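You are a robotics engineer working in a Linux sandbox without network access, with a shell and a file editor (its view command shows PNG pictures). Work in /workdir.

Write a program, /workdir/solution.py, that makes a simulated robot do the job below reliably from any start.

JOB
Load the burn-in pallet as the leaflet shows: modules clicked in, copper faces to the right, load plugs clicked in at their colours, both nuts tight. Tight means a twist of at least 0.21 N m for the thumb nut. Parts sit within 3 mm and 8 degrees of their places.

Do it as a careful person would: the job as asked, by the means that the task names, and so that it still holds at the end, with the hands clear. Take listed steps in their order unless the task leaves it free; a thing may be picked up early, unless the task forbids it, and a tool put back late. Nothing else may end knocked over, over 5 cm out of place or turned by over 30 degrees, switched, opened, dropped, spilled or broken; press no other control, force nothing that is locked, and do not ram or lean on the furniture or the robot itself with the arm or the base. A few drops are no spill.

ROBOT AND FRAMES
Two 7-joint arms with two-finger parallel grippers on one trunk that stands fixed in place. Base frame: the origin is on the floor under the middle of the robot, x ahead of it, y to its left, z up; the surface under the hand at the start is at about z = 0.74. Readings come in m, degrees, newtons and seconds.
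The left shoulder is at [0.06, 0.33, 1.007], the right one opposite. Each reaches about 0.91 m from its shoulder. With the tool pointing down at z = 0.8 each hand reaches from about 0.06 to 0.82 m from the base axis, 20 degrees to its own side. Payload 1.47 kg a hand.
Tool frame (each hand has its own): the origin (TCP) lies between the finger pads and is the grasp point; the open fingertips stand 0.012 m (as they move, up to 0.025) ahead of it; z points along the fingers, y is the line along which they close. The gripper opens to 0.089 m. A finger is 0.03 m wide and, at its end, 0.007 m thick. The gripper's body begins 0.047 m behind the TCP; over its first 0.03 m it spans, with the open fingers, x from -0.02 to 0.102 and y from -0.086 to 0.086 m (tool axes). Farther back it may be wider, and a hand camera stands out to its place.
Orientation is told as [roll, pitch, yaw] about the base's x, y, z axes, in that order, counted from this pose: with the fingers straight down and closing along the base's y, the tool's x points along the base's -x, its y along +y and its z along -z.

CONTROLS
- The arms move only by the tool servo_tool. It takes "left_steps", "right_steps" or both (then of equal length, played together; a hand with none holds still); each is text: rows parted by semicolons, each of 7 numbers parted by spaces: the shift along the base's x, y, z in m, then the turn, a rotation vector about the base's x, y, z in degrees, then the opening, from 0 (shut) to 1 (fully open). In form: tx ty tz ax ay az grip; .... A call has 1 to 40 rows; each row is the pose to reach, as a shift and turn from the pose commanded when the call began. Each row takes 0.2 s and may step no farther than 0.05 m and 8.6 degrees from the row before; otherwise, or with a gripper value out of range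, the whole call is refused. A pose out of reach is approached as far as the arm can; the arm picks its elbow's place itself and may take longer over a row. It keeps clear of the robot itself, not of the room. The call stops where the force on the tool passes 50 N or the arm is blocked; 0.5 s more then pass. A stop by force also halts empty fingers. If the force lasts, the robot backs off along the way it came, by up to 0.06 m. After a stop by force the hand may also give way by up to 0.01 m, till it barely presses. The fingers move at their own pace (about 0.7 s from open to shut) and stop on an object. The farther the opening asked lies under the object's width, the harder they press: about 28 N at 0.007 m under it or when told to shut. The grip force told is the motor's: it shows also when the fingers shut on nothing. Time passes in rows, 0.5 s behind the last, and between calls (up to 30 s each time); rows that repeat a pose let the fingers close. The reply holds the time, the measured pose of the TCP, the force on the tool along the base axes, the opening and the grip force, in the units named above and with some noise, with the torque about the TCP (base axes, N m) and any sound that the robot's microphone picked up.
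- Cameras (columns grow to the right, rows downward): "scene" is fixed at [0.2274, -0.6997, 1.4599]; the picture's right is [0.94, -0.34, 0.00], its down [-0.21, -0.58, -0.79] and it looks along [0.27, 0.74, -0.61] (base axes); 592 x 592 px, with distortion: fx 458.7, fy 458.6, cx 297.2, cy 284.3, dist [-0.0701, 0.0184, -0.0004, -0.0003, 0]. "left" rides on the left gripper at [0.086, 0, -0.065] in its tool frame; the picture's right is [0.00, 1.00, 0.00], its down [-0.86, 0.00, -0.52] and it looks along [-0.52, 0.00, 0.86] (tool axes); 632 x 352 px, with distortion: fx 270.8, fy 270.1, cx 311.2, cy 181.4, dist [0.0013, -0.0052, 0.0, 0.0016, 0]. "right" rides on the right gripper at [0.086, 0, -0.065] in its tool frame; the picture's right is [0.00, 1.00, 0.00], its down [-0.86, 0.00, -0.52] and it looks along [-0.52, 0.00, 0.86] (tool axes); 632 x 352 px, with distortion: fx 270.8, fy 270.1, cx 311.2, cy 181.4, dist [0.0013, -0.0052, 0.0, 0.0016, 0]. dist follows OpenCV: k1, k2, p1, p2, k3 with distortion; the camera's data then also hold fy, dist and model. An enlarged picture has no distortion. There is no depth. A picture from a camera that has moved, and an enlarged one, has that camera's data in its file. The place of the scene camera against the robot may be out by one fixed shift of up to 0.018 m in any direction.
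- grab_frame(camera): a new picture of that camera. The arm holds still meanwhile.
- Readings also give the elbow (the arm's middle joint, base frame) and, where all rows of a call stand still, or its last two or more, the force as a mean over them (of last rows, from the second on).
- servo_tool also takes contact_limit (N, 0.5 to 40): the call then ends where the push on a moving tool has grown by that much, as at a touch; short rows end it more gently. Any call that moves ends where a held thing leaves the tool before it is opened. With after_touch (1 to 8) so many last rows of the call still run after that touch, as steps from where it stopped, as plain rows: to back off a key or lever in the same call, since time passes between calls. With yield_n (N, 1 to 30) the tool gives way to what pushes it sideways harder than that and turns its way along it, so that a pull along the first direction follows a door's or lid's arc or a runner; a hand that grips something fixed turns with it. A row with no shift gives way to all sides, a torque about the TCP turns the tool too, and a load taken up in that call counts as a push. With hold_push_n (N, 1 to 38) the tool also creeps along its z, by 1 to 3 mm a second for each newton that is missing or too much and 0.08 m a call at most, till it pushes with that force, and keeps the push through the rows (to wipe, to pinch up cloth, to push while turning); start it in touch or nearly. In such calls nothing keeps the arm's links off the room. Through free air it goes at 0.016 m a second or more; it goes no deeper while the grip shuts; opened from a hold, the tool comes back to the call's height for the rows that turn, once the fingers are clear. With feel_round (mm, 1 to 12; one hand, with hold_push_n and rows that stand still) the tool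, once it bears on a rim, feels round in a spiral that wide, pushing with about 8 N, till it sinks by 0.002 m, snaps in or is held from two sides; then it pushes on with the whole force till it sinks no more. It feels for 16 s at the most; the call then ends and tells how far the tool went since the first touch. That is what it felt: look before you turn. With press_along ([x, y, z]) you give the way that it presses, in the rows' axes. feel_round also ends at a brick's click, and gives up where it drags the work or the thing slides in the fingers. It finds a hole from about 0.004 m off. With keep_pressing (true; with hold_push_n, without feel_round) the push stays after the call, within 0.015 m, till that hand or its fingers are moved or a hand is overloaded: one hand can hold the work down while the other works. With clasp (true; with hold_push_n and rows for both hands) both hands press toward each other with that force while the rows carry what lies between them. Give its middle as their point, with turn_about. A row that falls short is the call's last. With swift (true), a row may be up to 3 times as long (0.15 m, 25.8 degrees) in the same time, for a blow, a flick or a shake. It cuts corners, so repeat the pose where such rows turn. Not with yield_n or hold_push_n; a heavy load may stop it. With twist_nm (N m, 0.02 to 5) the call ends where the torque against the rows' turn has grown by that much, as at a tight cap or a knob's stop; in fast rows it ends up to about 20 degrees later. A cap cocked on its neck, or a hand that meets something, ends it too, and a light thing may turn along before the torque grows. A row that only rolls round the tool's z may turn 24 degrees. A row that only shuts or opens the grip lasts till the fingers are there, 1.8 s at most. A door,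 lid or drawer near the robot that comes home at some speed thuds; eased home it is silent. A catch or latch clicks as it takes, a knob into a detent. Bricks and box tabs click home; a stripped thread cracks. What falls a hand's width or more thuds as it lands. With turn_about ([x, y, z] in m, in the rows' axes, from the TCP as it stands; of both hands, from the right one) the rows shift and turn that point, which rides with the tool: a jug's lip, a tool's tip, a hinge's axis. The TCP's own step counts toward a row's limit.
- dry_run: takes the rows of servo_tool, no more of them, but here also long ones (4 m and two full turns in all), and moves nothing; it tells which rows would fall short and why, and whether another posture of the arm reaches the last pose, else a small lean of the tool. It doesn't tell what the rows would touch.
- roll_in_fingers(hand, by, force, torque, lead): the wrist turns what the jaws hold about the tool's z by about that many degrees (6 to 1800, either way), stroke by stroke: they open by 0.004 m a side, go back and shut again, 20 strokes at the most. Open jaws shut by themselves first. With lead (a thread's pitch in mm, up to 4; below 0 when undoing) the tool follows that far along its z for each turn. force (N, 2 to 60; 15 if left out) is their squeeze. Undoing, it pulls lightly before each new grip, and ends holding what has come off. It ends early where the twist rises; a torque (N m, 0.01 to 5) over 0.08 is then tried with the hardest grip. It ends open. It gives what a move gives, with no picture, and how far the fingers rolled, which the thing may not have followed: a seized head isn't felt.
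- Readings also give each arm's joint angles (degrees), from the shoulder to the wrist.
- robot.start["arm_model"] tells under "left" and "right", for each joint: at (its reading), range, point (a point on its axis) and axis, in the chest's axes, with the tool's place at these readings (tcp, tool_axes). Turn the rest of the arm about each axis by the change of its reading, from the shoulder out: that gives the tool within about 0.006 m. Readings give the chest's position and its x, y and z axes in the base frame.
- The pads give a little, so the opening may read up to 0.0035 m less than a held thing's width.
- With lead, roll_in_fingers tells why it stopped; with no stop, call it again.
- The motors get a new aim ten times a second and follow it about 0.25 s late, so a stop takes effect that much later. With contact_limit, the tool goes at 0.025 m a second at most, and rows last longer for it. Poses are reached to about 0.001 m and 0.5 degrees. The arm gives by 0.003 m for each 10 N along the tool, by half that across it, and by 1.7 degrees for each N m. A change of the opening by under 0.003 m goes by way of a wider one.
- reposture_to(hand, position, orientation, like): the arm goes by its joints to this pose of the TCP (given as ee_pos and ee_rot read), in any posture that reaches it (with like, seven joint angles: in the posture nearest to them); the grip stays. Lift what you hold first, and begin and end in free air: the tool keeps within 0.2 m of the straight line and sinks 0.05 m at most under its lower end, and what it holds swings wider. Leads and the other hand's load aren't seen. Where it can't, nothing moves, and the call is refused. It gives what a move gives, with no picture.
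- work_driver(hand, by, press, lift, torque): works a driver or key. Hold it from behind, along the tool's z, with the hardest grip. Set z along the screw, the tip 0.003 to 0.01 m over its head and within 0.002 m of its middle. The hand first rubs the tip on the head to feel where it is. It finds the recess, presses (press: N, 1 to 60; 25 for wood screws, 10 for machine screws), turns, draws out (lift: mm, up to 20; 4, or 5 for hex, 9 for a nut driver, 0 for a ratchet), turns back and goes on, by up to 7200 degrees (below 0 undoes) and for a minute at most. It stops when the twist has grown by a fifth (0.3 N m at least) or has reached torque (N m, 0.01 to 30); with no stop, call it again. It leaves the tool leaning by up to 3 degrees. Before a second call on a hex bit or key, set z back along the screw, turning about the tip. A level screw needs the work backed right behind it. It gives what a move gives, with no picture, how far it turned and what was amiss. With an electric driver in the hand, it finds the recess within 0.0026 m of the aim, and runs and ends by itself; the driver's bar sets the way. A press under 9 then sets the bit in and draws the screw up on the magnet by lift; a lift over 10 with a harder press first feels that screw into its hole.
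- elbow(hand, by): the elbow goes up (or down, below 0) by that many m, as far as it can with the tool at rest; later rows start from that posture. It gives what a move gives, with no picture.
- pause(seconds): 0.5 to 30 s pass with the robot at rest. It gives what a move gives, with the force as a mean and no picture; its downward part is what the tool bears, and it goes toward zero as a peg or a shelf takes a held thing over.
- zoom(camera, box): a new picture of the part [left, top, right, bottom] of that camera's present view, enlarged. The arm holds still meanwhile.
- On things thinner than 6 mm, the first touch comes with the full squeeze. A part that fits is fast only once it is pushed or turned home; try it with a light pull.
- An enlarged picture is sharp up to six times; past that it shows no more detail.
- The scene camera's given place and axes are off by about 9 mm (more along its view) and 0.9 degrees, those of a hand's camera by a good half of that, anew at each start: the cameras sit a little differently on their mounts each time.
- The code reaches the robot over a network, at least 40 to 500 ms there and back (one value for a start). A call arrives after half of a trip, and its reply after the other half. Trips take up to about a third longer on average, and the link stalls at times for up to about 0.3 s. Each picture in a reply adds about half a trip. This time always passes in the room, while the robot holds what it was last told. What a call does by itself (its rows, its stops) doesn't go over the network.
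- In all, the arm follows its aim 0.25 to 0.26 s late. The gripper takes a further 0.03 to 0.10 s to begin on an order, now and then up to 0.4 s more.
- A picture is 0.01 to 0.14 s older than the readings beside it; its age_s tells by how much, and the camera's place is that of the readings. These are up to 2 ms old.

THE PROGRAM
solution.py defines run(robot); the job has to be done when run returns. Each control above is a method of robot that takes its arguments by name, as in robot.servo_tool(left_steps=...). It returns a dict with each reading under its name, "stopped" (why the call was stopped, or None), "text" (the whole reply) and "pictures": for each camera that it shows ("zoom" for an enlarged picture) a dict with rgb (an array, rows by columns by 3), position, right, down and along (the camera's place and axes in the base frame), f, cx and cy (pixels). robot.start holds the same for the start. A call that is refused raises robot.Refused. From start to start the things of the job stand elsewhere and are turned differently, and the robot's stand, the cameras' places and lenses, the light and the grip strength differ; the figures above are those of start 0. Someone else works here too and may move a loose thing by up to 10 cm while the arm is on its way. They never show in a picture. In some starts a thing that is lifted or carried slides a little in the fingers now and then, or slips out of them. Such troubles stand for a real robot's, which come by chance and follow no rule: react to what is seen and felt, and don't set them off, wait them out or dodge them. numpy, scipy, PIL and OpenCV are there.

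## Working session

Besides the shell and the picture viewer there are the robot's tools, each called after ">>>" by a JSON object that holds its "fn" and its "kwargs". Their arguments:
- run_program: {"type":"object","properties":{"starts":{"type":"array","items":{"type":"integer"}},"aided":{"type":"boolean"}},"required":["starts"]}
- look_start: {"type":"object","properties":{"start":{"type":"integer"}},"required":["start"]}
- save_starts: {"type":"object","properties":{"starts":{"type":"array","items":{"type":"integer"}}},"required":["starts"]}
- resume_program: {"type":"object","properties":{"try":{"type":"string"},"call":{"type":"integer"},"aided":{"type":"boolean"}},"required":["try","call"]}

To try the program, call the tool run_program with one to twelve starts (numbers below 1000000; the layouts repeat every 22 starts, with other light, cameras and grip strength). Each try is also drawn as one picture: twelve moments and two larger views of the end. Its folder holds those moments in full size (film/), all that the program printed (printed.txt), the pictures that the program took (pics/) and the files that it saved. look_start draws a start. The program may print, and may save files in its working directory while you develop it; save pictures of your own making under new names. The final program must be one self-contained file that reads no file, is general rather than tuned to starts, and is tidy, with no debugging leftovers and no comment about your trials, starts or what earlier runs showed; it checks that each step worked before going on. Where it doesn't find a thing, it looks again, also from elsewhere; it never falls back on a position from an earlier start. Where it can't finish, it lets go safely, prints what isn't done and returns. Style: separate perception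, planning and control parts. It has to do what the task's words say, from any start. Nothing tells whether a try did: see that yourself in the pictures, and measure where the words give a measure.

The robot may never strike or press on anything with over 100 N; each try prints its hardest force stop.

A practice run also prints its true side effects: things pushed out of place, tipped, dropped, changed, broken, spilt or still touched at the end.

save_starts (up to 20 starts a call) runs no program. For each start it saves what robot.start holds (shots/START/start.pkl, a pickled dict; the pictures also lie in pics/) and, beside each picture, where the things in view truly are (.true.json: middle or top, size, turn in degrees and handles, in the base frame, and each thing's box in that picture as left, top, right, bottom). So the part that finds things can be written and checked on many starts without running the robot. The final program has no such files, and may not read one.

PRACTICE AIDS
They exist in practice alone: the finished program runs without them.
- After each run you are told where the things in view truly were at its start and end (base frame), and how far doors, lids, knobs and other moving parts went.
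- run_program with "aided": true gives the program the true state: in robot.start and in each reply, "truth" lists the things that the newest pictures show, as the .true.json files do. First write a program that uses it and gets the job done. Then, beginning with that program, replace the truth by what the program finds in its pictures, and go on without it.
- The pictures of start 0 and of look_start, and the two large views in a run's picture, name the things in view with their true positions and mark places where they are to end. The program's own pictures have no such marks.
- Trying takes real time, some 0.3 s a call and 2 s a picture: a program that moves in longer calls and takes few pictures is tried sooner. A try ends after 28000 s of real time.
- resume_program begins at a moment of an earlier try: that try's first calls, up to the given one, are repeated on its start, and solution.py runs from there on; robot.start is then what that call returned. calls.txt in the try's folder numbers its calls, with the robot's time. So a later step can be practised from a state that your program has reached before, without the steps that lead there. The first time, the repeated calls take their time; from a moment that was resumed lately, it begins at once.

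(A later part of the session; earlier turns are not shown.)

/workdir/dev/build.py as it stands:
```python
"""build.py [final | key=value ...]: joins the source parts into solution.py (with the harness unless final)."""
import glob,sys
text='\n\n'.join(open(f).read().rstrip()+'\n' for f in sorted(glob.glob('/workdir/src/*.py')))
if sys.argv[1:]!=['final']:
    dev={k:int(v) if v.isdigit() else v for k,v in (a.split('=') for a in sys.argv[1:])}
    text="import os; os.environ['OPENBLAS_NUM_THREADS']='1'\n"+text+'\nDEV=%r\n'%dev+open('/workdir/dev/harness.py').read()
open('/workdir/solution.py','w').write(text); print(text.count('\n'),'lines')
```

```bash
cd /workdir && python3 dev/build.py final && cmp solution.py /tmp/sol_before.py && for d in runs/031_*; do echo $d; grep -n "MISHAP\|= insert\|= calibrate" $d/log.txt | cut -c1-170; done
```

```text
2972 lines
runs/031_start14311
40:  = calibrate [P(531.8 132.6 740.0 y-65.6 t0.0) 0.831] mount d[ 2.6 -1.2 -3.5] r[ 0.1 -0.1  0.2] cpu1.3
52:  = calibrate [P(532.6 133.0 739.2 y-65.7 t0.0) 0.860] mount d[-1.1  0.4 14.6] r[ 0.3  0.2 -0.2] cpu0.7
69:!! MISHAP the power module slipped out of the fingers [686.3 269.8 882.4]
118:  = insert 0.000 off [ 0.9 -0.  -0.1] clicks 1 cpu0.0
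143:  = insert 0.000 off [1.2 0.  0.1] clicks 2 cpu0.0
168:  = insert 0.000 off [ 0.8 -0.6 -1.2] clicks 3 cpu0.0
194:  = insert 0.000 off [0.9 0.2 0. ] clicks 4 cpu0.0
242:  = insert 0.000 off [-0.6 -0.2 -0.2] clicks 5 cpu0.0
254:!! MISHAP the heat sink is not where it was [ 367.3 -119.7  766.6]
296:  = insert -0.000 off [ 0.  -0.1 -0.1] clicks 5 cpu0.0
323:  = insert -0.000 off [ 0.7 -1.5 -0.3] clicks 5 cpu0.0
348:  = insert -0.000 off [ 0.9 -0.3 -0.3] clicks 5 cpu0.0
376:  = insert 0.001 off [ 0.2 -0.2  0.6] clicks 0 cpu0.0
401:  = insert -0.000 off [-0.1  0.3 -0.1] clicks 0 cpu0.0
448:  = insert 0.000 off [0.2 0.5 0.2] clicks 1 cpu0.0
496:  = insert 0.014 off [2.9 7.2 0.2] clicks 1 cpu0.0
507:  = insert 0.014 off [-1.3 -4.4  0.9] clicks 1 cpu0.0
517:  = insert 0.000 off [-0.5 -2.1 -0. ] clicks 2 cpu0.0
543:  = insert 0.000 off [ 0.2 -0.3  0. ] clicks 3 cpu0.0
590:  = insert 0.000 off [-0.  -0.1  0.5] clicks 4 cpu0.0
650:  = insert 0.000 off [ 0.1 -0.2  3.2] clicks 5 cpu0.0
678:  = insert 0.000 off [ 0.8 -0.5  0. ] clicks 5 cpu0.0
704:  = insert 0.000 off [ 0.4 -0.   0.2] clicks 5 cpu0.0
738:  = insert -0.000 off [-0.5  0.7 -0.3] clicks 5 cpu0.0
763:  = insert -0.001 off [ 0.  -0.5 -1.2] clicks 5 cpu0.0
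795:  = insert -0.001 off [ 0.1 -0.5 -0.8] clicks 5 cpu0.0
runs/031_start9903
40:  = calibrate [P(599.9 125.0 740.2 y-93.0 t0.0) 0.817] mount d[ 0.4  4.5 -5.3] r[-0.   0.3 -0.2] cpu1.3
52:  = calibrate [P(600.4 124.6 739.2 y-93.1 t0.0) 0.852] mount d[-2.8  1.  10.4] r[ 0.3  0.3 -0.3] cpu0.8
82:  = insert 0.000 off [ 0.7  0.5 -0.2] clicks 1 cpu0.0
107:  = insert 0.000 off [ 0.3  0.5 -0.1] clicks 2 cpu0.0
133:  = insert 0.000 off [ 0.6  0.2 -0.1] clicks 3 cpu0.0
160:  = insert 0.000 off [ 0.7 -0.  -0.3] clicks 4 cpu0.0
187:  = insert 0.000 off [-0.1  0.6 -0.2] clicks 5 cpu0.0
212:  = insert -0.000 off [-0.2  1.  -0.3] clicks 5 cpu0.0
237:  = insert -0.000 off [-0.   0.7 -0.1] clicks 5 cpu0.0
256:!! MISHAP the heat sink slipped out of the fingers [624.5 122.5 886.2]
292:!! MISHAP the hand met something on its way to the heat sink [558.3 167.4 779.7]
349:!! MISHAP the fingers missed the heat sink [558.7 173.9 780.9]
396:!! MISHAP the hand met something on its way to the heat sink [560.1 182.4 779.8]
432:!! MISHAP the hand met something on its way to the heat sink [558.7 182.4 779.6]
475:!! MISHAP the hand met something on its way to the heat sink [559.  182.2 779.7]
520:!! MISHAP the hand met something on its way to the heat sink [559.5 182.7 779.9]
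557:!! MISHAP the hand met something on its way to the heat sink [560.3 184.2 779.6]
612:  = insert -0.000 off [-0.3 -0.3 -0.1] clicks 5 cpu0.0
640:  = insert 0.000 off [0.1 0.4 0.2] clicks 0 cpu0.0
1044:!! MISHAP the heat sink is not where it was [ 452.  -180.   766.7]
1069:!! MISHAP the heat sink is not where it was [ 448.2 -178.5  766.7]
1095:!! MISHAP the heat sink is not where it was [ 448.  -178.1  766.7]
1120:!! MISHAP the heat sink is not where it was [ 447.7 -178.2  766.7]
1147:!! MISHAP the heat sink is not where it was [ 447.9 -178.   766.7]
1171:!! MISHAP the heat sink is not where it was [ 446.9 -177.9  766.7]
1197:!! MISHAP the heat sink is not where it was [ 447.7 -177.6  766.7]
1221:!! MISHAP the heat sink is not where it was [ 446.8 -178.   766.7]
1248:!! MISHAP the heat sink is not where it was [ 447.8 -177.8  766.7]
1276:!! MISHAP the heat sink is not where it was [ 447.6 -177.9  766.7]
1306:!! MISHAP the heat sink is not where it was [ 447.4 -177.2  766.7]
1330:!! MISHAP the heat sink is not where it was [ 447.4 -177.7  766.7]
1353:!! MISHAP the heat sink is not where it was [ 447.7 -177.6  766.7]
1378:!! MISHAP the heat sink is not where it was [ 447.6 -178.1  766.7]
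```

```bash
cd /workdir && sed -n '240,400p' runs/031_start9903/log.txt | grep -v ' zoom ' | cut -c1-260
```

```text
  = shows heat sink True views 1 match 0.93 d[0.9 0.3 0. ] r[ 0.   0.  -0.1] truth-est [-0.6 -0.7  0.3] yaw -93.0 tilt 0 cpu0.0
== ADVANCE heat sink call 157 t 335 real 242 cpu 24
  = plan_next 0 cpu0.2
> run heat sink@P(417.6 184.0 739.7 y91.6 t0.0) Carry(fit left w41 c0.4 Stop(P(417.6 184.0 803.0 y91.6 t0.0) o57) Stop(P(624.8 123.6 829.0 y86.9 t0.0) o57)) 0
  #158 337s servo l n8  [416.9 184.  881. ] [0.0, -0.1, 91.4] F [-0.3  0.7 -0.4] w56.4 q  
  #159 340s servo l n11 contact=3.0 [417.6 184.4 833.9] [0.1, -0.1, 91.4] F [-0.6 -0.1  0.1] w56.4 q  
  = confirm heat sink True views 1 match 0.61 d[ 0.  -0.2  0. ] r[0.  0.  0.2] truth-est [-0.6  0.2  0.3] yaw -89.0 tilt 0 cpu0.1
  #161 343s servo l n10 contact=3.0 [417.1 183.6 801.8] [0.1, -0.1, 91.9] F [-0.1  0.5 -0.2] w56.4 q  
  #162 344s servo l n2  [417.4 183.5 803.1] [0.1, -0.1, 91.9] F [-0.7  0.1  2.1] w40.8 q  
  = squared_by_pads actual d[ 0.  -0.2  0.2] r[0.1 0.1 0.1] kept d[0.  0.  0.2] r[0.  0.1 0. ] cpu0.0
  #164 346s servo l n4  [417.2 183.6 822.9] [0.1, -0.1, 91.9] F [ 0.2  0.  -1.4] w40.8 q  
> fit Stop(P(624.8 123.6 829.0 y86.9 t0.0) o57) 0
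  #165 349s servo l n11  [624.3 122.6 922.5] [0.0, 0.1, 86.9] F [ 0.2  0.5 -0.2] w0.2 q  ['heard: thud', 'stopped in row 11 (left hand): the held thing left the tool; the commanded pose is now the measured one']
!! MISHAP the heat sink slipped out of the fingers [624.5 122.5 886.2]
> refresh [624.5 122.5 886.2] heat sink
> look_round [624.5 122.5 886.2]
  #166 353s servo l n16  [554.9 147.8 918.1] [0.2, 30.9, 159.7] F [ 0.3  0.  -0.4] w0.2 q [-20   0  40 139   0   9   0] 
  #168 356s servo l n11  [494.3 100.4 888.7] [0.2, 55.0, -169.9] F [-1.5 -0.1  0.8] w0.2 q  
  #169 357s servo l n2 contact=3.0 [494.4 100.1 886.3] [0.1, 55.0, -170.0] F [ 0.2 -0.1  0.3] w0.2 q  
  #171 362s servo l n18  [539.4 223.3 886.7] [-0.3, 54.7, 129.6] F [-0.4  0.1 -0.1] w0.2 q [ -72   43   62  128 -121  -16   50] 
  #172 363s servo l n2 contact=3.0 [539.3 223.1 885.6] [-0.5, 55.2, 129.4] F [-0.1 -0.3  0.1] w0.2 q  
  = follow_pallet True d[ 0.3 -0.3  0. ] r[0. 0. 0.] sup 0.75 n 2564
  = confirm locking bar True views 3 match 0.94 d[-0.1 -0.3  0. ] r[ 0.  0. -0.] truth-est [-0.1  0.1  0.3] yaw -88.0 tilt 0 cpu0.1
  = add: lacking [('heat sink', 1)] 
  = add: lacking [('heat sink', 1)] plug:0.93
  = hunt  heat sink at [624.5 122.5 886.2] reach 0.17 views 3 -> 0.46 [574.1 172.7 794.3] up [-3.5 49.4 86.9] truth-est [-14.1   2.3  -6.3] yaw -3.0 tilt 90 | 0.45 [600.6 134.5 827.3] up [ -9.6  -4.1 -99.5] truth-est [ 27.4  40.5 -34.3] yaw -93.0 tilt 0 | 0.43
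> look_round [574.1 172.7 794.3]
  #174 373s servo l n20  [474.8 130.6 897.4] [0.3, 44.0, -157.0] F [ 0.2 -0.1 -0.2] w0.2 q [-75   9 114 141 -76  47 119] 
  #176 379s servo l n28  [587.1 279.5 897.6] [0.1, 44.2, 82.9] F [ 0.3 -0.7  0. ] w0.2 q [-70  84  93 101 -43  75 -70] 
  #178 384s servo l n19  [562.1 176.2 934.1] [0.0, 10.2, 163.0] F [ 0.4 -0.1  0.1] w0.2 q [-58  36  87 115 -46  59  31] 
  = hunt  heat sink at [574.1 172.7 794.3] reach 0.04 views 5 -> 0.87 [558.4 167.6 779.7] up [-0.  15.7 98.8] truth-est [1.6 7.4 8.3] yaw -3.0 tilt 90 | 0.38 [586.4 194.1 815.9] up [99.6 -8.7  0.3] truth-est [-26.4 -19.1 -27.9] yaw -3.0 tilt 90 cpu4.3
  = take_in heat sink@P(554.2 167.8 753.1 y87.6 t9.0) seated False cpu0.4
== ADVANCE heat sink call 179 t 384 real 287 cpu 35
  = plan_next 0 cpu1.2
> run heat sink@P(554.2 167.8 753.1 y87.6 t9.0) Carry(carry left w38 c6.8 Stop(P(559.8 167.6 803.3 y177.6 t1.0) o54) Stop(P(421.9 -153.2 790.2 y-150.0 t10.0) o54)) 0
  #180 392s servo l n6  [559.7 168.  885.6] [0.0, 1.0, 177.5] F [-0.6  1.  -0.2] w54.3 q  
  #181 394s servo l n8 contact=3.0 [560.1 167.5 853.1] [0.0, 1.0, 177.4] F [ 0.9  0.1 -0.1] w54.3 q  
  = confirm heat sink True views 1 match 0.88 d[-0.1 -0.2  0. ] r[-0.   0.   0.2] truth-est [1.7 7.6 8.3] yaw -3.0 tilt 90 cpu0.1
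  #183 396s servo l n13 contact=3.0 [560.4 167.2 831.9] [-0.1, 1.0, 178.0] F [ 0.2 -0.1  0.8] w54.3 q [-40  43  68 111 -48  58  47] ["stopped in row 7 (left hand): the force on the tool changed by as much as was asked; the commanded pose now lies on the row's 
  #184 397s servo l n2  [560.3 167.2 831.9] [0.0, 1.0, 178.0] F [-0.1  0.2  0.3] w54.3 q  
  #185 398s servo l n1  [560.3 167.1 833.4] [0.0, 1.0, 178.0] F [0.1 0.2 0. ] w54.3 q  
  #186 400s servo l n6  [559.8 166.8 863.2] [0.0, 1.1, 178.0] F [ 0.2 -0.6  0.5] w54.3 q  
!! MISHAP the hand met something on its way to the heat sink [558.3 167.4 779.7]
> refresh [558.3 167.4 779.7] heat sink
> look_round [558.3 167.4 779.7]
  #187 403s servo l n13  [552.3 157.  934.4] [0.0, 9.7, -118.0] F [ 0.3 -0.5 -0.2] w0.1 q [-33  22  64 108 -32  65 105] 
  #189 407s servo l n16  [429.3 141.1 889.1] [0.3, 54.9, -167.9] F [ 1.4 -0.5 -0.8] w0.1 q [-34 -50  79 164 -23  -3  89] 
  #190 408s servo l n2 contact=3.0 [428.7 139.7 884.8] [0.3, 54.9, -167.8] F [ 0.   0.2 -0.1] w0.1 q  
  #192 412s servo l n18  [469.6 265.8 886.8] [0.3, 55.1, 131.9] F [-0.2  1.   0.3] w0.1 q [-147  -30  119  147  -78  -76   24] 
> park 
  #193 417s servo l n21  [ 300.3  549.8 1060.8] [0.2, 0.0, -145.1] F [ 0.1  0.3 -0.3] w0.1 q [-148  -36   71  105 -145  -88  132] 
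  #194 422s repos l n1  [ 299.5  549.9 1059.9] [-0.2, 0.0, -145.2] F [-0.2 -0.7 -0.4] w0.1 q [-43 -30   1 129   0  80  -8] 
> park 
  #195 427s servo l n21  [469.9 266.  889.4] [0.2, 54.9, 132.3] F [-0.6  0.5  0.6] w0.1 q [  13  -12  -18  155   93   37 -134] 
  #196 428s servo l n2 contact=3.0 [470.2 265.9 885.3] [0.1, 54.9, 132.3] F [-0.2 -0.4  0. ] w0.1 q  
  = follow_pallet True d[-0.1  0.1  0. ] r[ 0.  0. -0.] sup 0.76 n 2566
  = add: lacking [('heat sink', 1)] 
  = add: lacking [('heat sink', 1)] plug:0.89
  = hunt  heat sink at [558.3 167.4 779.7] reach 0.17 views 3 -> 0.60 [560.5 174.6 787.8] up [-99.3  12.    0.7] truth-est [-0.5  0.4  0.2] yaw -3.0 tilt 90 | 0.49 [587.7 179.5 828.8] up [ 28.2 -95.8  -4.8] truth-est [-27.7  -4.5 -40.8] yaw -3.0 tilt 90 cpu3.0
> look_round [560.5 174.6 787.8]
  #198 438s servo l n26  [526.7 108.7 918.2] [-0.1, 30.9, -117.3] F [0.4 0.  0.3] w0.1 q [ -6  23  50 106 -49  76 126] 
  #200 444s servo l n26  [471.3 271.9 889.7] [0.1, 55.1, 133.0] F [ 0.3  0.3 -0.2] w0.1 q [  16  -12  -22  155   92   37 -134] 
  #201 445s servo l n2 contact=3.0 [470.6 270.8 886.3] [0.1, 55.0, 133.0] F [-0.4  0.1 -0.5] w0.1 q  
  #203 450s servo l n18  [431.6 146.2 887. ] [0.2, 55.0, -167.2] F [-0.4 -0.1  0.7] w0.1 q [ -50  -50   95  136  176  -14 -104] 
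  #204 450s servo l n2 contact=3.0 [431.6 146.3 886.1] [0.2, 55.0, -167.2] F [ 0.7 -0.6 -0.2] w0.1 q  
  = hunt  heat sink at [560.5 174.6 787.8] reach 0.04 views 5 -> 0.59 [553.3 183.1 780.9] up [ 0.1 13.4 99.1] truth-est [ 6.7 -8.1  7.1] yaw -3.0 tilt 90 | 0.41 [573.3 180.2 818. ] up [-0.7 99.2 12.9] truth-est [-13.3  -5.2 -30. ] yaw -3.0 tilt 90 cpu4.0
  = take_in heat sink@P(549.7 183.3 754.2 y87.0 t7.7) seated False cpu0.4
== ADVANCE heat sink call 205 t 450 real 333 cpu 46
  = plan_next 0 cpu1.0
> run heat sink@P(549.7 183.3 754.2 y87.0 t7.7) Carry(carry left w38 c7.1 Stop(P(556.6 182.9 805.2 y-3.0 t7.7) o54) Stop(P(424.0 -152.0 791.2 y30.0 t0.0) o54)) 0
  #206 460s servo l n28  [481.1 160.1 899. ] [-30.1, 4.8, 113.2] F [-0.7 -0.5  0.7] w54.4 q [-135  -12  175  118  139  -37 -175] ['left hand out of reach, approached as far as the arm can: row 16 (row 16: joint 3, 7 at its end (1 is at the shoulder); short by 
> park 
  #207 461s servo l n20  [466.7 190.  911. ] [-27.3, 8.2, 120.5] F [-1.1 -0.6  0.5] w54.4 q [-137   -7  173  121  144  -37 -175] ['left hand out of reach, approached as far as the arm can: row 4 (row 4: joint 3, 7 at its end (1 is at the shoulder); short by 0.
  #208 466s repos l n1  [ 299.1  550.3 1060.3] [0.2, 0.2, -145.0] F [0.  0.3 0.4] w54.4 q [-43 -30   0 129   0  80  -8] 
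> park 
  #209 471s servo l n23  [486.3 283.5 913. ] [5.2, 2.8, 57.2] F [-0.1  0.1  0.8] w54.4 q [  -2    0    8  124    0   60 -116] 
  #210 473s servo l n9  [556.2 183.  885.7] [0.1, 7.7, -2.9] F [-1.5  0.3 -0.6] w54.4 q  
  #211 475s servo l n7 contact=3.0 [556.5 183.2 855.5] [0.1, 7.7, -2.8] F [-0.6 -0.4 -0.3] w54.4 q  
  = confirm heat sink True views 1 match 0.71 d[ 5.4 -8.8  0. ] r[-0.  -0.  -0.3] truth-est [1.3 0.8 7.1] yaw -3.0 tilt 90 cpu0.1
== ADVANCE heat sink call 212 t 475 real 347 cpu 47
  = plan_next 0 cpu1.1
> run heat sink@P(555.1 174.5 754.2 y86.7 t7.7) Carry(carry left w38 c7.1 Stop(P(562.0 174.0 805.2 y-3.3 t7.7) o54) Stop(P(424.0 -152.0 791.2 y30.0 t0.0) o54)) 0
  #213 478s servo l n4  [562.  173.6 883.1] [0.0, 7.6, -3.3] F [-0.1 -0.1  0.5] w54.4 q  
  #214 480s servo l n8 contact=3.0 [562.2 174.  853.4] [0.0, 7.6, -3.3] F [-0.3 -0.4 -0.5] w54.4 q  
  = confirm heat sink True views 1 match 0.70 d[ 0.  -0.4  0. ] r[-0.   0.   0.2] truth-est [1.3 1.1 7.1] yaw -3.0 tilt 90 cpu0.1
  #216 483s servo l n13 contact=3.0 [562.5 173.9 804.8] [0.0, 7.7, -3.3] F [0.  0.  0.8] w54.4 q [   2   28   16  106   -7   53 -161] 
  #217 484s servo l n2  [562.5 173.9 804.9] [0.0, 7.6, -3.3] F [-0.1 -0.3 -0.1] w53.5 q  
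  #219 486s servo l n2  [562.5 173.9 804.9] [0.0, 7.6, -3.3] F [-0.   0.4 -0.1] w54.2 q  
  #220 487s servo l n4  [562.7 173.8 834.7] [0.0, 7.6, -3.3] F [-0.9  0.  -0.1] w54.2 q  
  #221 489s servo l n6  [562.7 173.6 865.1] [0.0, 7.6, -3.3] F [-0.1  0.7 -0.9] w54.2 q  
!! MISHAP the fingers missed the heat sink [558.7 173.9 780.9]
> refresh [558.7 173.9 780.9] heat sink
> look_round [558.7 173.9 780.9]
  #222 494s servo l n21  [552.3 183.3 933.6] [0.1, 10.1, 122.9] F [ 0.2  0.8 -0.1] w0.0 q [  7   5   7 118   8  49 -48] 
  #224 497s servo l n10  [469.2 270.9 889. ] [0.1, 54.9, 132.9] F [0.1 0.2 0.4] w0.0 q  
  #225 498s servo l n2 contact=3.0 [469.1 271.2 884.9] [0.1, 54.8, 132.9] F [ 0.   0.6 -0.3] w0.0 q  
  #227 502s servo l n18  [429.7 145.3 887. ] [0.4, 55.0, -167.0] F [ 0.5  0.  -0.1] w0.0 q [ -49  -50   95  136  176  -14 -103] 
  #228 503s servo l n2 contact=3.0 [429.8 145.5 885. ] [0.4, 55.0, -167.0] F [-0.1  0.3 -0.7] w0.0 q  
  = follow_pallet True d[-0.1  0.1  0. ] r[ 0.  0. -0.] sup 0.78 n 2603
  = add: lacking [('heat sink', 1)] 
  = add: lacking [('heat sink', 1)] plug:0.44 plug:0.32
  = hunt  heat sink at [558.7 173.9 780.9] reach 0.17 views 3 -> 0.57 [560.2 174.5 787.6] up [ 99.1 -13.6   0.6] truth-est [-0.2 -0.5  0.4] yaw -3.0 tilt 90 | 0.56 [586.3 164.  802.4] up [100.   -1.7  -0.8] truth-est [-26.3  10.  -14.4] yaw -3.0 tilt 90 | 0.44
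> look_round [560.2 174.5 787.6]
  #230 514s servo l n19  [520.4 236.4 917.2] [0.1, 31.0, 122.6] F [-0.1  0.7  0.2] w0.0 q [ -56   81  108  114  104  -72 -175] 
> park 
  #231 518s servo l n19  [ 299.6  549.8 1060.3] [-0.2, 0.2, -145.0] F [ 0.1 -0.3  0.3] w0.0 q [-113   41  111  106  141  -91 -142] 
  #232 524s repos l n1  [ 299.6  549.9 1060.3] [0.0, 0.0, -145.1] F [-0.5  0.2 -1. ] w0.0 q [-43 -30   0 129   0  80  -8] 
> park 
  #233 528s servo l n19  [521.  236.8 917.8] [0.2, 31.0, 122.7] F [-0.8 -0.3  0.5] w0.0 q [  0  -5   4 138  45  36 -87] 
  #235 533s servo l n19  [431.4 146.2 888.4] [0.2, 55.0, -167.2] F [ 0.2 -0.6 -0.3] w0.0 q [-36 -52  95 162  38  -2  42] 
  #236 534s servo l n2 contact=3.0 [431.5 146.  886.4] [0.2, 55.0, -167.3] F [-0.3  0.  -0.3] w0.0 q  
  #238 540s servo l n18  [470.6 271.4 886.4] [-0.2, 55.1, 132.6] F [-0.1 -0.8  0.4] w0.0 q [-148  -30  120  147  -78  -75   24] 
> park 
  #239 544s servo l n21  [ 299.4  550.  1060.2] [0.2, 0.2, -145.1] F [ 0.4 -0.3  0.2] w0.0 q [-149  -38   70  105 -143  -89  129] 
  #240 549s repos l n1  [ 300.   550.3 1060. ] [0.1, 0.2, -144.8] F [ 0.1 -0.2 -0.4] w0.0 q [-43 -30   1 129   0  80  -7] 
> park 
  #241 554s servo l n21  [471.4 270.6 889.4] [-0.1, 54.9, 132.8] F [-0.7 -0.4 -0.2] w0.0 q [  13  -12  -19  155   93   37 -134] 
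  #242 555s servo l n2 contact=3.0 [470.5 271.4 886.1] [0.0, 54.9, 132.8] F [-0.1  0.8 -0.3] w0.0 q  
  = hunt  heat sink at [560.2 174.5 787.6] reach 0.04 views 5 -> 0.72 [559.2 182.4 779.8] up [-0.3 15.3 98.8] truth-est [ 0.8 -8.4  8.2] yaw -3.0 tilt 90 | 0.41 [579.5 175.2 811. ] up [-4.  99.7  6.4] truth-est [-19.5  -1.2 -23. ] yaw -3.0 tilt 90 cpu3.5
  = take_in heat sink@P(555.1 182.6 753.1 y86.5 t8.8) seated False cpu0.4
== ADVANCE heat sink call 243 t 555 real 401 cpu 58
  = plan_next 0 cpu1.4
> run heat sink@P(555.1 182.6 753.1 y86.5 t8.8) Carry(carry left w38 c8.6 Stop(P(553.5 182.8 805.4 y-3.4 t31.2) o54) Stop(P(414.5 -152.0 791.2 y-0.0 t40.0) o54)) 0
  #244 566s servo l n25  [553.5 182.2 901.4] [-0.2, -31.5, -3.2] F [ 0.2 -1.2  0.3] w54.5 q [  20    0   -5  140  -34   10 -135] 
  #245 568s servo l n10 contact=3.0 [554.  183.1 857.4] [-0.2, -31.5, -3.2] F [-0.1  0.2  0.2] w54.5 q  
  = confirm heat sink True views 1 match 0.72 d[ 0.9 -0.1  0. ] r[ 0.  -0.  -0.1] truth-est [-0.1 -8.4  8.2] yaw -3.0 tilt 90 cpu0.1
  #247 571s servo l n14 contact=3.0 [554.3 182.4 835.6] [-0.1, -31.2, -3.5] F [-0.7 -0.2  0.4] w54.5 q [  25   11  -14  137  -61    1 -110] ["stopped in row 8 (left hand): the force on the tool changed by as much as was asked; the commanded pose now lies on th
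  #248 572s servo l n2  [554.3 182.4 835.6] [-0.1, -31.2, -3.5] F [ 0.2 -0.2  0.2] w54.5 q  
  #249 572s servo l n1  [554.3 182.4 835.6] [-0.1, -31.2, -3.5] F [ 0.2 -0.1  0.4] w54.5 q  
  #250 574s servo l n6  [553.6 182.7 864.2] [0.0, -31.2, -3.6] F [-0.3 -0.4 -0.6] w54.5 q  
!! MISHAP the hand met something on its way to the heat sink [560.1 182.4 779.8]
> refresh [560.1 182.4 779.8] heat sink
> look_round [560.1 182.4 779.8]
  #251 579s servo l n21  [572.3 289.5 897. ] [0.3, 44.1, 83.8] F [-0.2  0.8 -0.5] w0.0 q [  -3   23  -10  104   46   77 -131] 
```

```bash
cd /workdir && sed -n '400,1130p' runs/031_start9903/log.txt | grep -v '^  #\|park\|follow_pallet\|look_round\|= add\|plan_next' | cut -c1-230 | head -120
```

```text
  = hunt  heat sink at [560.1 182.4 779.8] reach 0.17 views 3 -> 0.74 [559.5 182.4 779.8] up [ -0.2 -14.4  99. ] truth-est [ 0.5 -8.4  8.2] yaw -3.0 tilt 90 | 0.44 [588.4 182.3 832.1] up [99.  13.3 -4.5] truth-est [-28.4  -8.3 -44
  = hunt  heat sink at [559.5 182.4 779.8] reach 0.04 views 5 -> 0.72 [559.3 182.7 779.6] up [ -0.7 -15.4  98.8] truth-est [ 0.7 -8.7  8.4] yaw -3.0 tilt 90 | 0.56 [584.6 165.8 804.5] up [99.3 12.1 -1.8] truth-est [-24.6   8.2 -16
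  = take_in heat sink@P(555.2 183.1 753.0 y-93.1 t8.8) seated False cpu0.4
== ADVANCE heat sink call 265 t 608 real 450 cpu 69
> run heat sink@P(555.2 183.1 753.0 y-93.1 t8.8) Carry(carry left w38 c9.3 Stop(P(563.4 182.3 805.9 y176.9 t8.8) o54) Stop(P(424.0 -152.0 793.2 y-150.0 t0.0) o54)) 0
  = confirm heat sink True views 1 match 0.84 d[-0.7 -0.3  0. ] r[ 0.  -0.  -0.3] truth-est [ 1.3 -8.4  8.4] yaw -3.0 tilt 90 cpu0.1
!! MISHAP the hand met something on its way to the heat sink [558.7 182.4 779.6]
> refresh [558.7 182.4 779.6] heat sink
  = hunt  heat sink at [558.7 182.4 779.6] reach 0.17 views 3 -> 0.56 [559.9 174.4 788.3] up [ 98.9 -14.5  -2.3] truth-est [ 0.1 -0.4 -0.3] yaw -3.0 tilt 90 | 0.44 [583.9 183.1 817.1] up [ 96.9  22.3 -10.2] truth-est [-23.9  -9.1 
  = hunt  heat sink at [559.9 174.4 788.3] reach 0.04 views 5 -> 0.64 [558.8 182.2 779.7] up [-0.7 16.3 98.7] truth-est [ 1.2 -8.2  8.3] yaw -3.0 tilt 90 | 0.45 [586.6 181.1 823.6] up [ 99.2 -11.6  -3.8] truth-est [-26.6  -7.1 -35
  = take_in heat sink@P(554.4 182.2 753.1 y87.3 t9.4) seated False cpu0.4
== ADVANCE heat sink call 289 t 661 real 494 cpu 81
> run heat sink@P(554.4 182.2 753.1 y87.3 t9.4) Carry(carry right w38 c9.3 Stop(P(552.1 182.7 805.5 y177.5 t40.6) o54) Stop(P(424.0 -162.9 791.1 y-90.0 t50.0) o54)) 0
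  = confirm heat sink True views 1 match 0.95 d[0.1 0.  0. ] r[-0.  -0.   0.1] truth-est [ 1.  -8.2  8.3] yaw -3.0 tilt 90 cpu0.1
!! MISHAP the hand met something on its way to the heat sink [559.  182.2 779.7]
> refresh [559.  182.2 779.7] heat sink
  = hunt  heat sink at [559.  182.2 779.7] reach 0.17 views 3 -> 0.58 [586.5 167.4 802.6] up [99.9  2.2  3.4] truth-est [-26.5   7.6 -14.6] yaw -3.0 tilt 90 | 0.48 [576.1 179.9 828.3] up [ -0.3  99.4 -11.1] truth-est [-16.1  -4.9 
  = hunt  heat sink at [586.5 167.4 802.6] reach 0.04 views 5 -> 0.65 [559.2 182.8 779.9] up [ -0.9 -14.6  98.9] truth-est [ 0.8 -7.8  8.1] yaw -3.0 tilt 90 | 0.43 [586.2 174.8 806.3] up [100.   -1.1  -1.5] truth-est [-26.2   0.2 
  = take_in heat sink@P(555.3 183.2 753.2 y-92.0 t8.4) seated False cpu0.4
== ADVANCE heat sink call 318 t 738 real 545 cpu 92
> run heat sink@P(555.3 183.2 753.2 y-92.0 t8.4) Carry(carry left w38 c9.6 Stop(P(563.1 182.4 806.1 y-2.0 t8.4) o54) Stop(P(424.0 -152.0 793.2 y30.0 t0.0) o54)) 0
  = confirm heat sink True views 1 match 0.79 d[ 0.3 -0.   0. ] r[-0.  -0.   0.1] truth-est [ 0.5 -7.7  8.1] yaw -3.0 tilt 90 cpu0.1
!! MISHAP the hand met something on its way to the heat sink [559.5 182.7 779.9]
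> refresh [559.5 182.7 779.9] heat sink
  = hunt  heat sink at [559.5 182.7 779.9] reach 0.17 views 3 -> 0.62 [584.5 168.  813.6] up [-100.    -0.6    3.1] truth-est [-24.5   8.  -25.6] yaw -3.0 tilt 90 | 0.39 [560.5 176.2 787.9] up [ 99.2 -12.4   0.9] truth-est [-0.5 -
  = hunt  heat sink at [584.5 168.  813.6] reach 0.04 views 5 -> 0.64 [559.8 184.1 779.6] up [ 0.4 13.7 99.1] truth-est [ 0.2 -8.1  8.4] yaw -3.0 tilt 90 | 0.50 [586.3 176.8 813.5] up [ 98.4 -17.9  -0.4] truth-est [-26.3  -0.8 -25
  = take_in heat sink@P(556.1 184.4 752.9 y87.1 t7.9) seated False cpu0.4
== ADVANCE heat sink call 341 t 795 real 587 cpu 102
> run heat sink@P(556.1 184.4 752.9 y87.1 t7.9) Carry(carry left w38 c11.5 Stop(P(552.6 184.4 806.9 y-3.0 t32.1) o54) Stop(P(412.0 -42.8 792.7 y90.0 t40.0) o54)) 0
  = confirm heat sink True views 1 match 0.73 d[0.5 0.1 0. ] r[-0.  -0.   0.2] truth-est [-0.3 -8.2  8.4] yaw -3.0 tilt 90 cpu0.1
!! MISHAP the hand met something on its way to the heat sink [560.3 184.2 779.6]
> refresh [560.3 184.2 779.6] heat sink
  = hunt  heat sink at [560.3 184.2 779.6] reach 0.17 views 3 -> 0.49 [584.5 178.5 825.5] up [-12.  -86.8 -48.2] truth-est [-24.5  -2.5 -37.5] yaw -3.0 tilt 90 | 0.33 [560.5 176.2 787.6] up [ 99.2 -12.8   1. ] truth-est [-0.5 -0.2
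  = hunt  heat sink at [584.5 178.5 825.5] reach 0.04 views 5 -> 0.37 [560.5 176.1 787.3] up [ 99.2 -12.9   1. ] truth-est [-0.5 -0.1  0.7] yaw -3.0 tilt 90 | 0.36 [580.8 183.8 832. ] up [-9.8 99.5 -1.4] truth-est [-20.8  -7.8 -44
== ADVANCE heat sink call 368 t 862 real 631 cpu 112
> run heat sink@P(532.1 -184.5 739.7 y80.6 t0.0) Carry(fit left w41 c1.0 Stop(P(532.4 -182.8 805.1 y80.6 t10.0) o57) Stop(P(625.2 125.4 831.1 y86.9 t10.0) o57)) 0
  = confirm heat sink True views 1 match 0.79 d[0.1 0.3 0. ] r[ 0.  0. -0.] truth-est [-0.2 -0.7  0.3] yaw -100.0 tilt 0 cpu0.1
  = squared_by_pads actual d[-0.1  0.5  0.3] r[ 0. -0.  0.] kept d[-0.1  0.   0.3] r[ 0. -0.  0.] cpu0.0
> fit Stop(P(625.2 125.4 831.1 y86.9 t10.0) o57) 0
  = pose_in_fingers n 340 same cpu0.0
  = look_at_load heat sink truth-est [-0.1 -0.5  0.5] yaw -93.0 tilt 0 cpu0.0
  = insert -0.000 off [-0.3 -0.3 -0.1] clicks 5 cpu0.0
  = shows heat sink True views 1 match 0.94 d[-0.  -0.1  0. ] r[ 0.   0.  -0.2] truth-est [-0.2 -0.3  0.3] yaw -93.0 tilt 0 cpu0.0
== ADVANCE heat sink call 385 t 908 real 657 cpu 113
> run heat sink@P(688.6 -352.1 739.7 y158.1 t0.0) Carry(fit right w41 c2.6 Stop(P(685.0 -350.6 805.7 y158.1 t10.0) o47) Stop(P(622.1 67.6 831.7 y-93.1 t10.0) o57)) 52
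  = confirm heat sink True views 1 match 0.81 d[-0.1 -0.3  0. ] r[0.  0.  0.3] truth-est [-0.5  0.3  0.3] yaw 158.0 tilt 0 cpu0.1
  = squared_by_pads actual d[-0.2 -0.2  0.5] r[-0.2  0.   0. ] kept d[-0.2  0.   0.5] r[0. 0. 0.] cpu0.0
> fit Stop(P(622.1 67.6 831.7 y-93.1 t10.0) o57) 52
  = pose_in_fingers n 398 same cpu0.0
  = look_at_load heat sink truth-est [-0.3 -0.2 -0.1] yaw -93.0 tilt 0 cpu0.0
  = insert 0.000 off [0.1 0.4 0.2] clicks 0 cpu0.0
  = shows heat sink True views 1 match 0.94 d[0.5 0.3 0. ] r[ 0.   0.  -0.4] truth-est [-0.1 -0.8  0.3] yaw -93.0 tilt 0 cpu0.0
== ADVANCE heat sink call 401 t 942 real 680 cpu 113
> find heat sink 
  = confirm sleeve True views 2 match 0.97 d[-0.1  0.1  0. ] r[0. 0. 0.] truth-est [ 0.2 -0.2  0.3] yaw -44.0 tilt 0 cpu0.0
  = confirm sleeve True views 2 match 0.97 d[0.3 0.1 0. ] r[0. 0. 0.] truth-est [-0.3 -0.2  0.3] yaw -61.0 tilt 0 cpu0.0
  = confirm locking bar True views 4 match 0.92 d[-0.1  0.4  0. ] r[0. 0. 0.] truth-est [-0.  -0.3  0.3] yaw -88.0 tilt 0 cpu0.1
  = confirm rack True views 4 match 0.94 d[0.  0.1 0. ] r[ 0.  0. -0.]  cpu0.1
  = confirm thumb nut True views 4 match 0.87 d[ 0. -0.  0.] r[0. 0. 0.]  cpu0.0
  = confirm thumb nut True views 4 match 0.74 d[0.1 0.1 0. ] r[0. 0. 0.]  cpu0.0
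  = confirm red load plug True views 4 match 0.75 d[0.1 0.  0. ] r[-0.  -0.   0.1]  cpu0.1
  = confirm orange load plug True views 4 match 0.70 d[0.1 0.1 0. ] r[ 0.   0.  -0.1]  cpu0.1
  = confirm yellow load plug True views 4 match 0.66 d[0.  0.1 0. ] r[ 0.  -0.  -0.2] truth-est [0.2 0.1 0.3] yaw -110.0 tilt 90 cpu0.1
  = confirm white load plug True views 4 match 0.59 d[-0.   0.4  0. ] r[0.  0.  0.1] truth-est [ 0.  -0.5  0.3] yaw -160.0 tilt 90 cpu0.1
  = confirm blue load plug True views 4 match 0.82 d[0.1 0.2 0. ] r[0.  0.  0.5] truth-est [-81.4  -9.1 -19.7] yaw -110.0 tilt 90 cpu0.1
  = hunt  heat sink at [ 250.  -250.   739.7] reach 0.10 views 3 -> 0.37 [ 188.8 -234.2  768.9] up [  3.2  76.  -64.9]  cpu2.3
  = hunt  heat sink at [250.  -50.  739.7] reach 0.10 views 3 -> 0.37 [192.   15.4 773. ] up [-33.3  68.4 -64.9]  | 0.32 [191.   51.1 771.8] up [ -1.2  76.1 -64.9]  cpu2.2
  = hunt  heat sink at [250.  150.  739.7] reach 0.10 views 2 ->  cpu1.6
  = hunt  heat sink at [250.  350.  739.7] reach 0.10 views 3 -> 0.37 [198.6 311.6 779.1] up [-42.3  61.3 -66.7]  cpu2.2
  = hunt  heat sink at [250.  550.  739.7] reach 0.10 views 2 -> 0.45 [197.6 571.9 777.8] up [-42.1 -61.5 -66.7]  cpu1.5
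  = hunt  heat sink at [ 450.  -650.   739.7] reach 0.10 views 2 -> 0.50 [ 549.6 -697.2  772.8] up [-74.2 -12.7 -65.8]  cpu1.3
  = hunt  heat sink at [ 450.  -450.   739.7] reach 0.10 views 3 ->  cpu2.4
  = hunt  heat sink at [ 450.  -250.   739.7] reach 0.10 views 4 ->  cpu3.3
  = hunt  heat sink at [450.  -50.  739.7] reach 0.10 views 4 ->  cpu3.0
  = hunt  heat sink at [450.  150.  739.7] reach 0.10 views 4 ->  cpu3.1
  = hunt  heat sink at [450.  350.  739.7] reach 0.10 views 4 -> 0.33 [552.8 219.2 785.5] up [31.2 17.  93.5] truth-est [  7.2 -43.2   2.5] yaw -3.0 tilt 90 cpu2.8
  = hunt  heat sink at [450.  550.  739.7] reach 0.10 views 4 ->  cpu1.8
  = hunt  heat sink at [450.  750.  739.7] reach 0.10 views 2 -> 0.33 [422.1 739.9 772.9] up [-69.9  68.  -22.1]  | 0.31 [477.2 752.  766.7] up [ 76.1 -17.3 -62.6]  cpu1.4
  = hunt  heat sink at [ 650.  -650.   739.7] reach 0.10 views 2 -> 0.47 [ 600.1 -699.3  772.6] up [-81.6   5.9 -57.6]  | 0.34 [ 607.9 -663.7  772.8] up [ 11.8  82.1 -55.8]  cpu1.6
  = hunt  heat sink at [ 650.  -450.   739.7] reach 0.10 views 3 ->  cpu2.2
  = hunt  heat sink at [ 650.  -250.   739.7] reach 0.10 views 4 ->  cpu2.8
  = hunt  heat sink at [650.  -50.  739.7] reach 0.10 views 4 -> 0.38 [696.6 -98.8 777.7] up [100.    1.   -2.6]  | 0.36 [597.   39.5 825.4] up [ 58.1  19.  -79.2] truth-est [ 26.   31.5 -32.4] yaw -93.0 tilt 0 cpu3.2
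  = hunt  heat sink at [650.  150.  739.7] reach 0.10 views 4 -> 0.37 [561.2 176.6 780.4] up [ -8.4 -30.2  95. ] truth-est [-1.2 -0.6  7.6] yaw -3.0 tilt 90 | 0.35 [624.  113.3 846.7] up [ 7.3 -7.6 99.4] truth-est [  1.    9.7 -53
  = hunt  heat sink at [650.  350.  739.7] reach 0.10 views 4 -> 0.48 [561.  213.2 783.3] up [93.1 10.7 35. ] truth-est [ -1.  -37.2   4.7] yaw -3.0 tilt 90 cpu3.1
  = hunt  heat sink at [650.  550.  739.7] reach 0.10 views 4 ->  cpu2.7
  = hunt  heat sink at [650.  750.  739.7] reach 0.10 views 2 ->  cpu1.6
  = hunt  heat sink at [ 850.  -450.   739.7] reach 0.10 views 2 -> 0.47 [ 829.  -510.2  846.5] up [-33.1  90.9 -25.2]  | 0.45 [ 845.8 -495.1  883.6] up [-86.6 -32.   38.5]  cpu1.3
  = hunt  heat sink at [ 850.  -250.   739.7] reach 0.10 views 2 ->  cpu1.5
  = hunt  heat sink at [850.  350.  739.7] reach 0.10 views 2 -> 0.36 [816.5 262.4 821.7] up [-85.5 -48.2 -19.2]  | 0.32 [847.  255.1 878.2] up [ 80.9 -43.7 -39.4]  cpu1.4
  = hunt  heat sink at [850.  550.  739.7] reach 0.10 views 2 ->  cpu0.2
  = hunt  heat sink at [ 549.6 -697.2  772.8] reach 0.04 views 5 ->  cpu3.4
  = hunt  heat sink at [561.  213.2 783.3] reach 0.04 views 5 -> 0.52 [584.5 176.8 818.6] up [99.8  6.4  0.8] truth-est [-24.5  -0.8 -30.6] yaw -3.0 tilt 90 | 0.33 [553.1 184.8 780.8] up [ 1.5 13.8 99. ] truth-est [ 6.9 -8.8  7.2]
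  = hunt  heat sink at [ 829.  -510.2  846.5] reach 0.04 views 4 ->  cpu2.8
  = hunt  heat sink at [ 600.1 -699.3  772.6] reach 0.04 views 5 -> 0.33 [ 602.1 -690.8  763.5] up [99.9  4.7 -0.8]  cpu3.7
  = hunt  heat sink at [197.6 571.9 777.8] reach 0.04 views 5 ->  cpu4.2
> refresh [605.  209.6 739.7] heat sink
  = confirm locking bar True views 2 match 0.92 d[-0.2  0.1  0. ] r[0. 0. 0.] truth-est [ 0.2 -0.4  0.3] yaw -88.0 tilt 0 cpu0.1
  = confirm thumb nut True views 3 match 0.67 d[-0.3 -0.6  0. ] r[0. 0. 0.]  cpu0.0
  = hunt  heat sink at [605.  209.6 739.7] reach 0.17 views 3 -> 0.50 [587.6 176.9 819.6] up [99.2  8.9  8.9] truth-est [-27.6  -0.9 -31.6] yaw -3.0 tilt 90 | 0.32 [558.8 177.7 787.9] up [ 96.8 -23.1  10. ] truth-est [ 1.2 -1.7  0
  = hunt  heat sink at [587.6 176.9 819.6] reach 0.04 views 5 -> 0.53 [586.4 172.3 822.8] up [ 77.8 -62.8  -1.2] truth-est [-26.4   3.7 -34.8] yaw -3.0 tilt 90 cpu4.3
> refresh [595.9  39.9 739.7] heat sink
  = confirm locking bar True views 2 match 0.90 d[ 0.1 -0.1  0. ] r[ 0.  0. -0.] truth-est [ 0.1 -0.3  0.3] yaw -88.0 tilt 0 cpu0.1
  = confirm white load plug True views 3 match 0.66 d[ 0.2 -0.2  0. ] r[ 0.  -0.  -0.1] truth-est [-0.2 -0.2  0.3] yaw -160.0 tilt 90 cpu0.0
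  = hunt  heat sink at [595.9  39.9 739.7] reach 0.17 views 3 -> 0.43 [588.8 140.1 827.6] up [ 11.4 -18.7  97.6] truth-est [ 36.2 -17.1 -34.6] yaw -93.0 tilt 0 | 0.41 [589.   84.5 838.3] up [-59.5  79.  -14.6] truth-est [ 34.  -13
> refresh [ 606.  -740.   739.7] heat sink
  = hunt  heat sink at [ 606.  -740.   739.7] reach 0.17 views 3 -> 0.45 [ 645.  -731.8  756.1] up [ 98.  -18.5  -6.8]  | 0.44 [ 585.3 -778.7  758.7] up [100.   0.   0.]  | 0.41 [ 593.4 -750.3  772.8] up [ 67.4  72.9 -12.2]  cpu3.
  = hunt  heat sink at [ 645.  -731.8  756.1] reach 0.04 views 5 -> 0.33 [ 610.4 -765.3  758.7] up [100.   0.   0.]  | 0.33 [ 609.9 -690.6  760.1] up [  0. 100.   0.]  | 0.31 [ 641.7 -733.8  760.1] up [  0. 100.   0.]  cpu3.8
> refresh [ 664.  -460.   739.7] heat sink
  = hunt  heat sink at [ 664.  -460.   739.7] reach 0.17 views 3 -> 0.39 [ 796.9 -641.6  781.2] up [-69.5  69.2  19.5]  cpu2.3
> refresh [ 572.  -558.   739.7] heat sink
  = hunt  heat sink at [ 572.  -558.   739.7] reach 0.17 views 3 ->  cpu2.6
> refresh [ 506.  -406.   739.7] heat sink
  = confirm thumb nut True views 3 match 0.71 d[-0.3 -0.5  0. ] r[0. 0. 0.]  cpu0.0
  = hunt  heat sink at [ 506.  -406.   739.7] reach 0.17 views 3 -> 0.42 [ 671.4 -240.3  770.5] up [68.4 72.7  7. ]  cpu2.5
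  = confirm sleeve True views 2 match 0.96 d[0.  0.1 0. ] r[0. 0. 0.] truth-est [ 0.2 -0.3  0.3] yaw -44.0 tilt 0 cpu0.0
  = confirm sleeve True views 2 match 0.97 d[-0.3  0.2  0. ] r[0. 0. 0.] truth-est [-0.  -0.4  0.3] yaw -61.0 tilt 0 cpu0.0
  = confirm locking bar True views 4 match 0.91 d[ 0.1 -0.1  0. ] r[0. 0. 0.] truth-est [-0.  -0.2  0.3] yaw -88.0 tilt 0 cpu0.1
  = confirm rack True views 4 match 0.92 d[ 0. -0.  0.] r[ 0.  0. -0.]  cpu0.1
  = confirm thumb nut True views 4 match 0.90 d[0.3 0.5 0. ] r[0. 0. 0.]  cpu0.0
  = confirm thumb nut True views 4 match 0.72 d[0.3 0.5 0. ] r[0. 0. 0.]  cpu0.0
```

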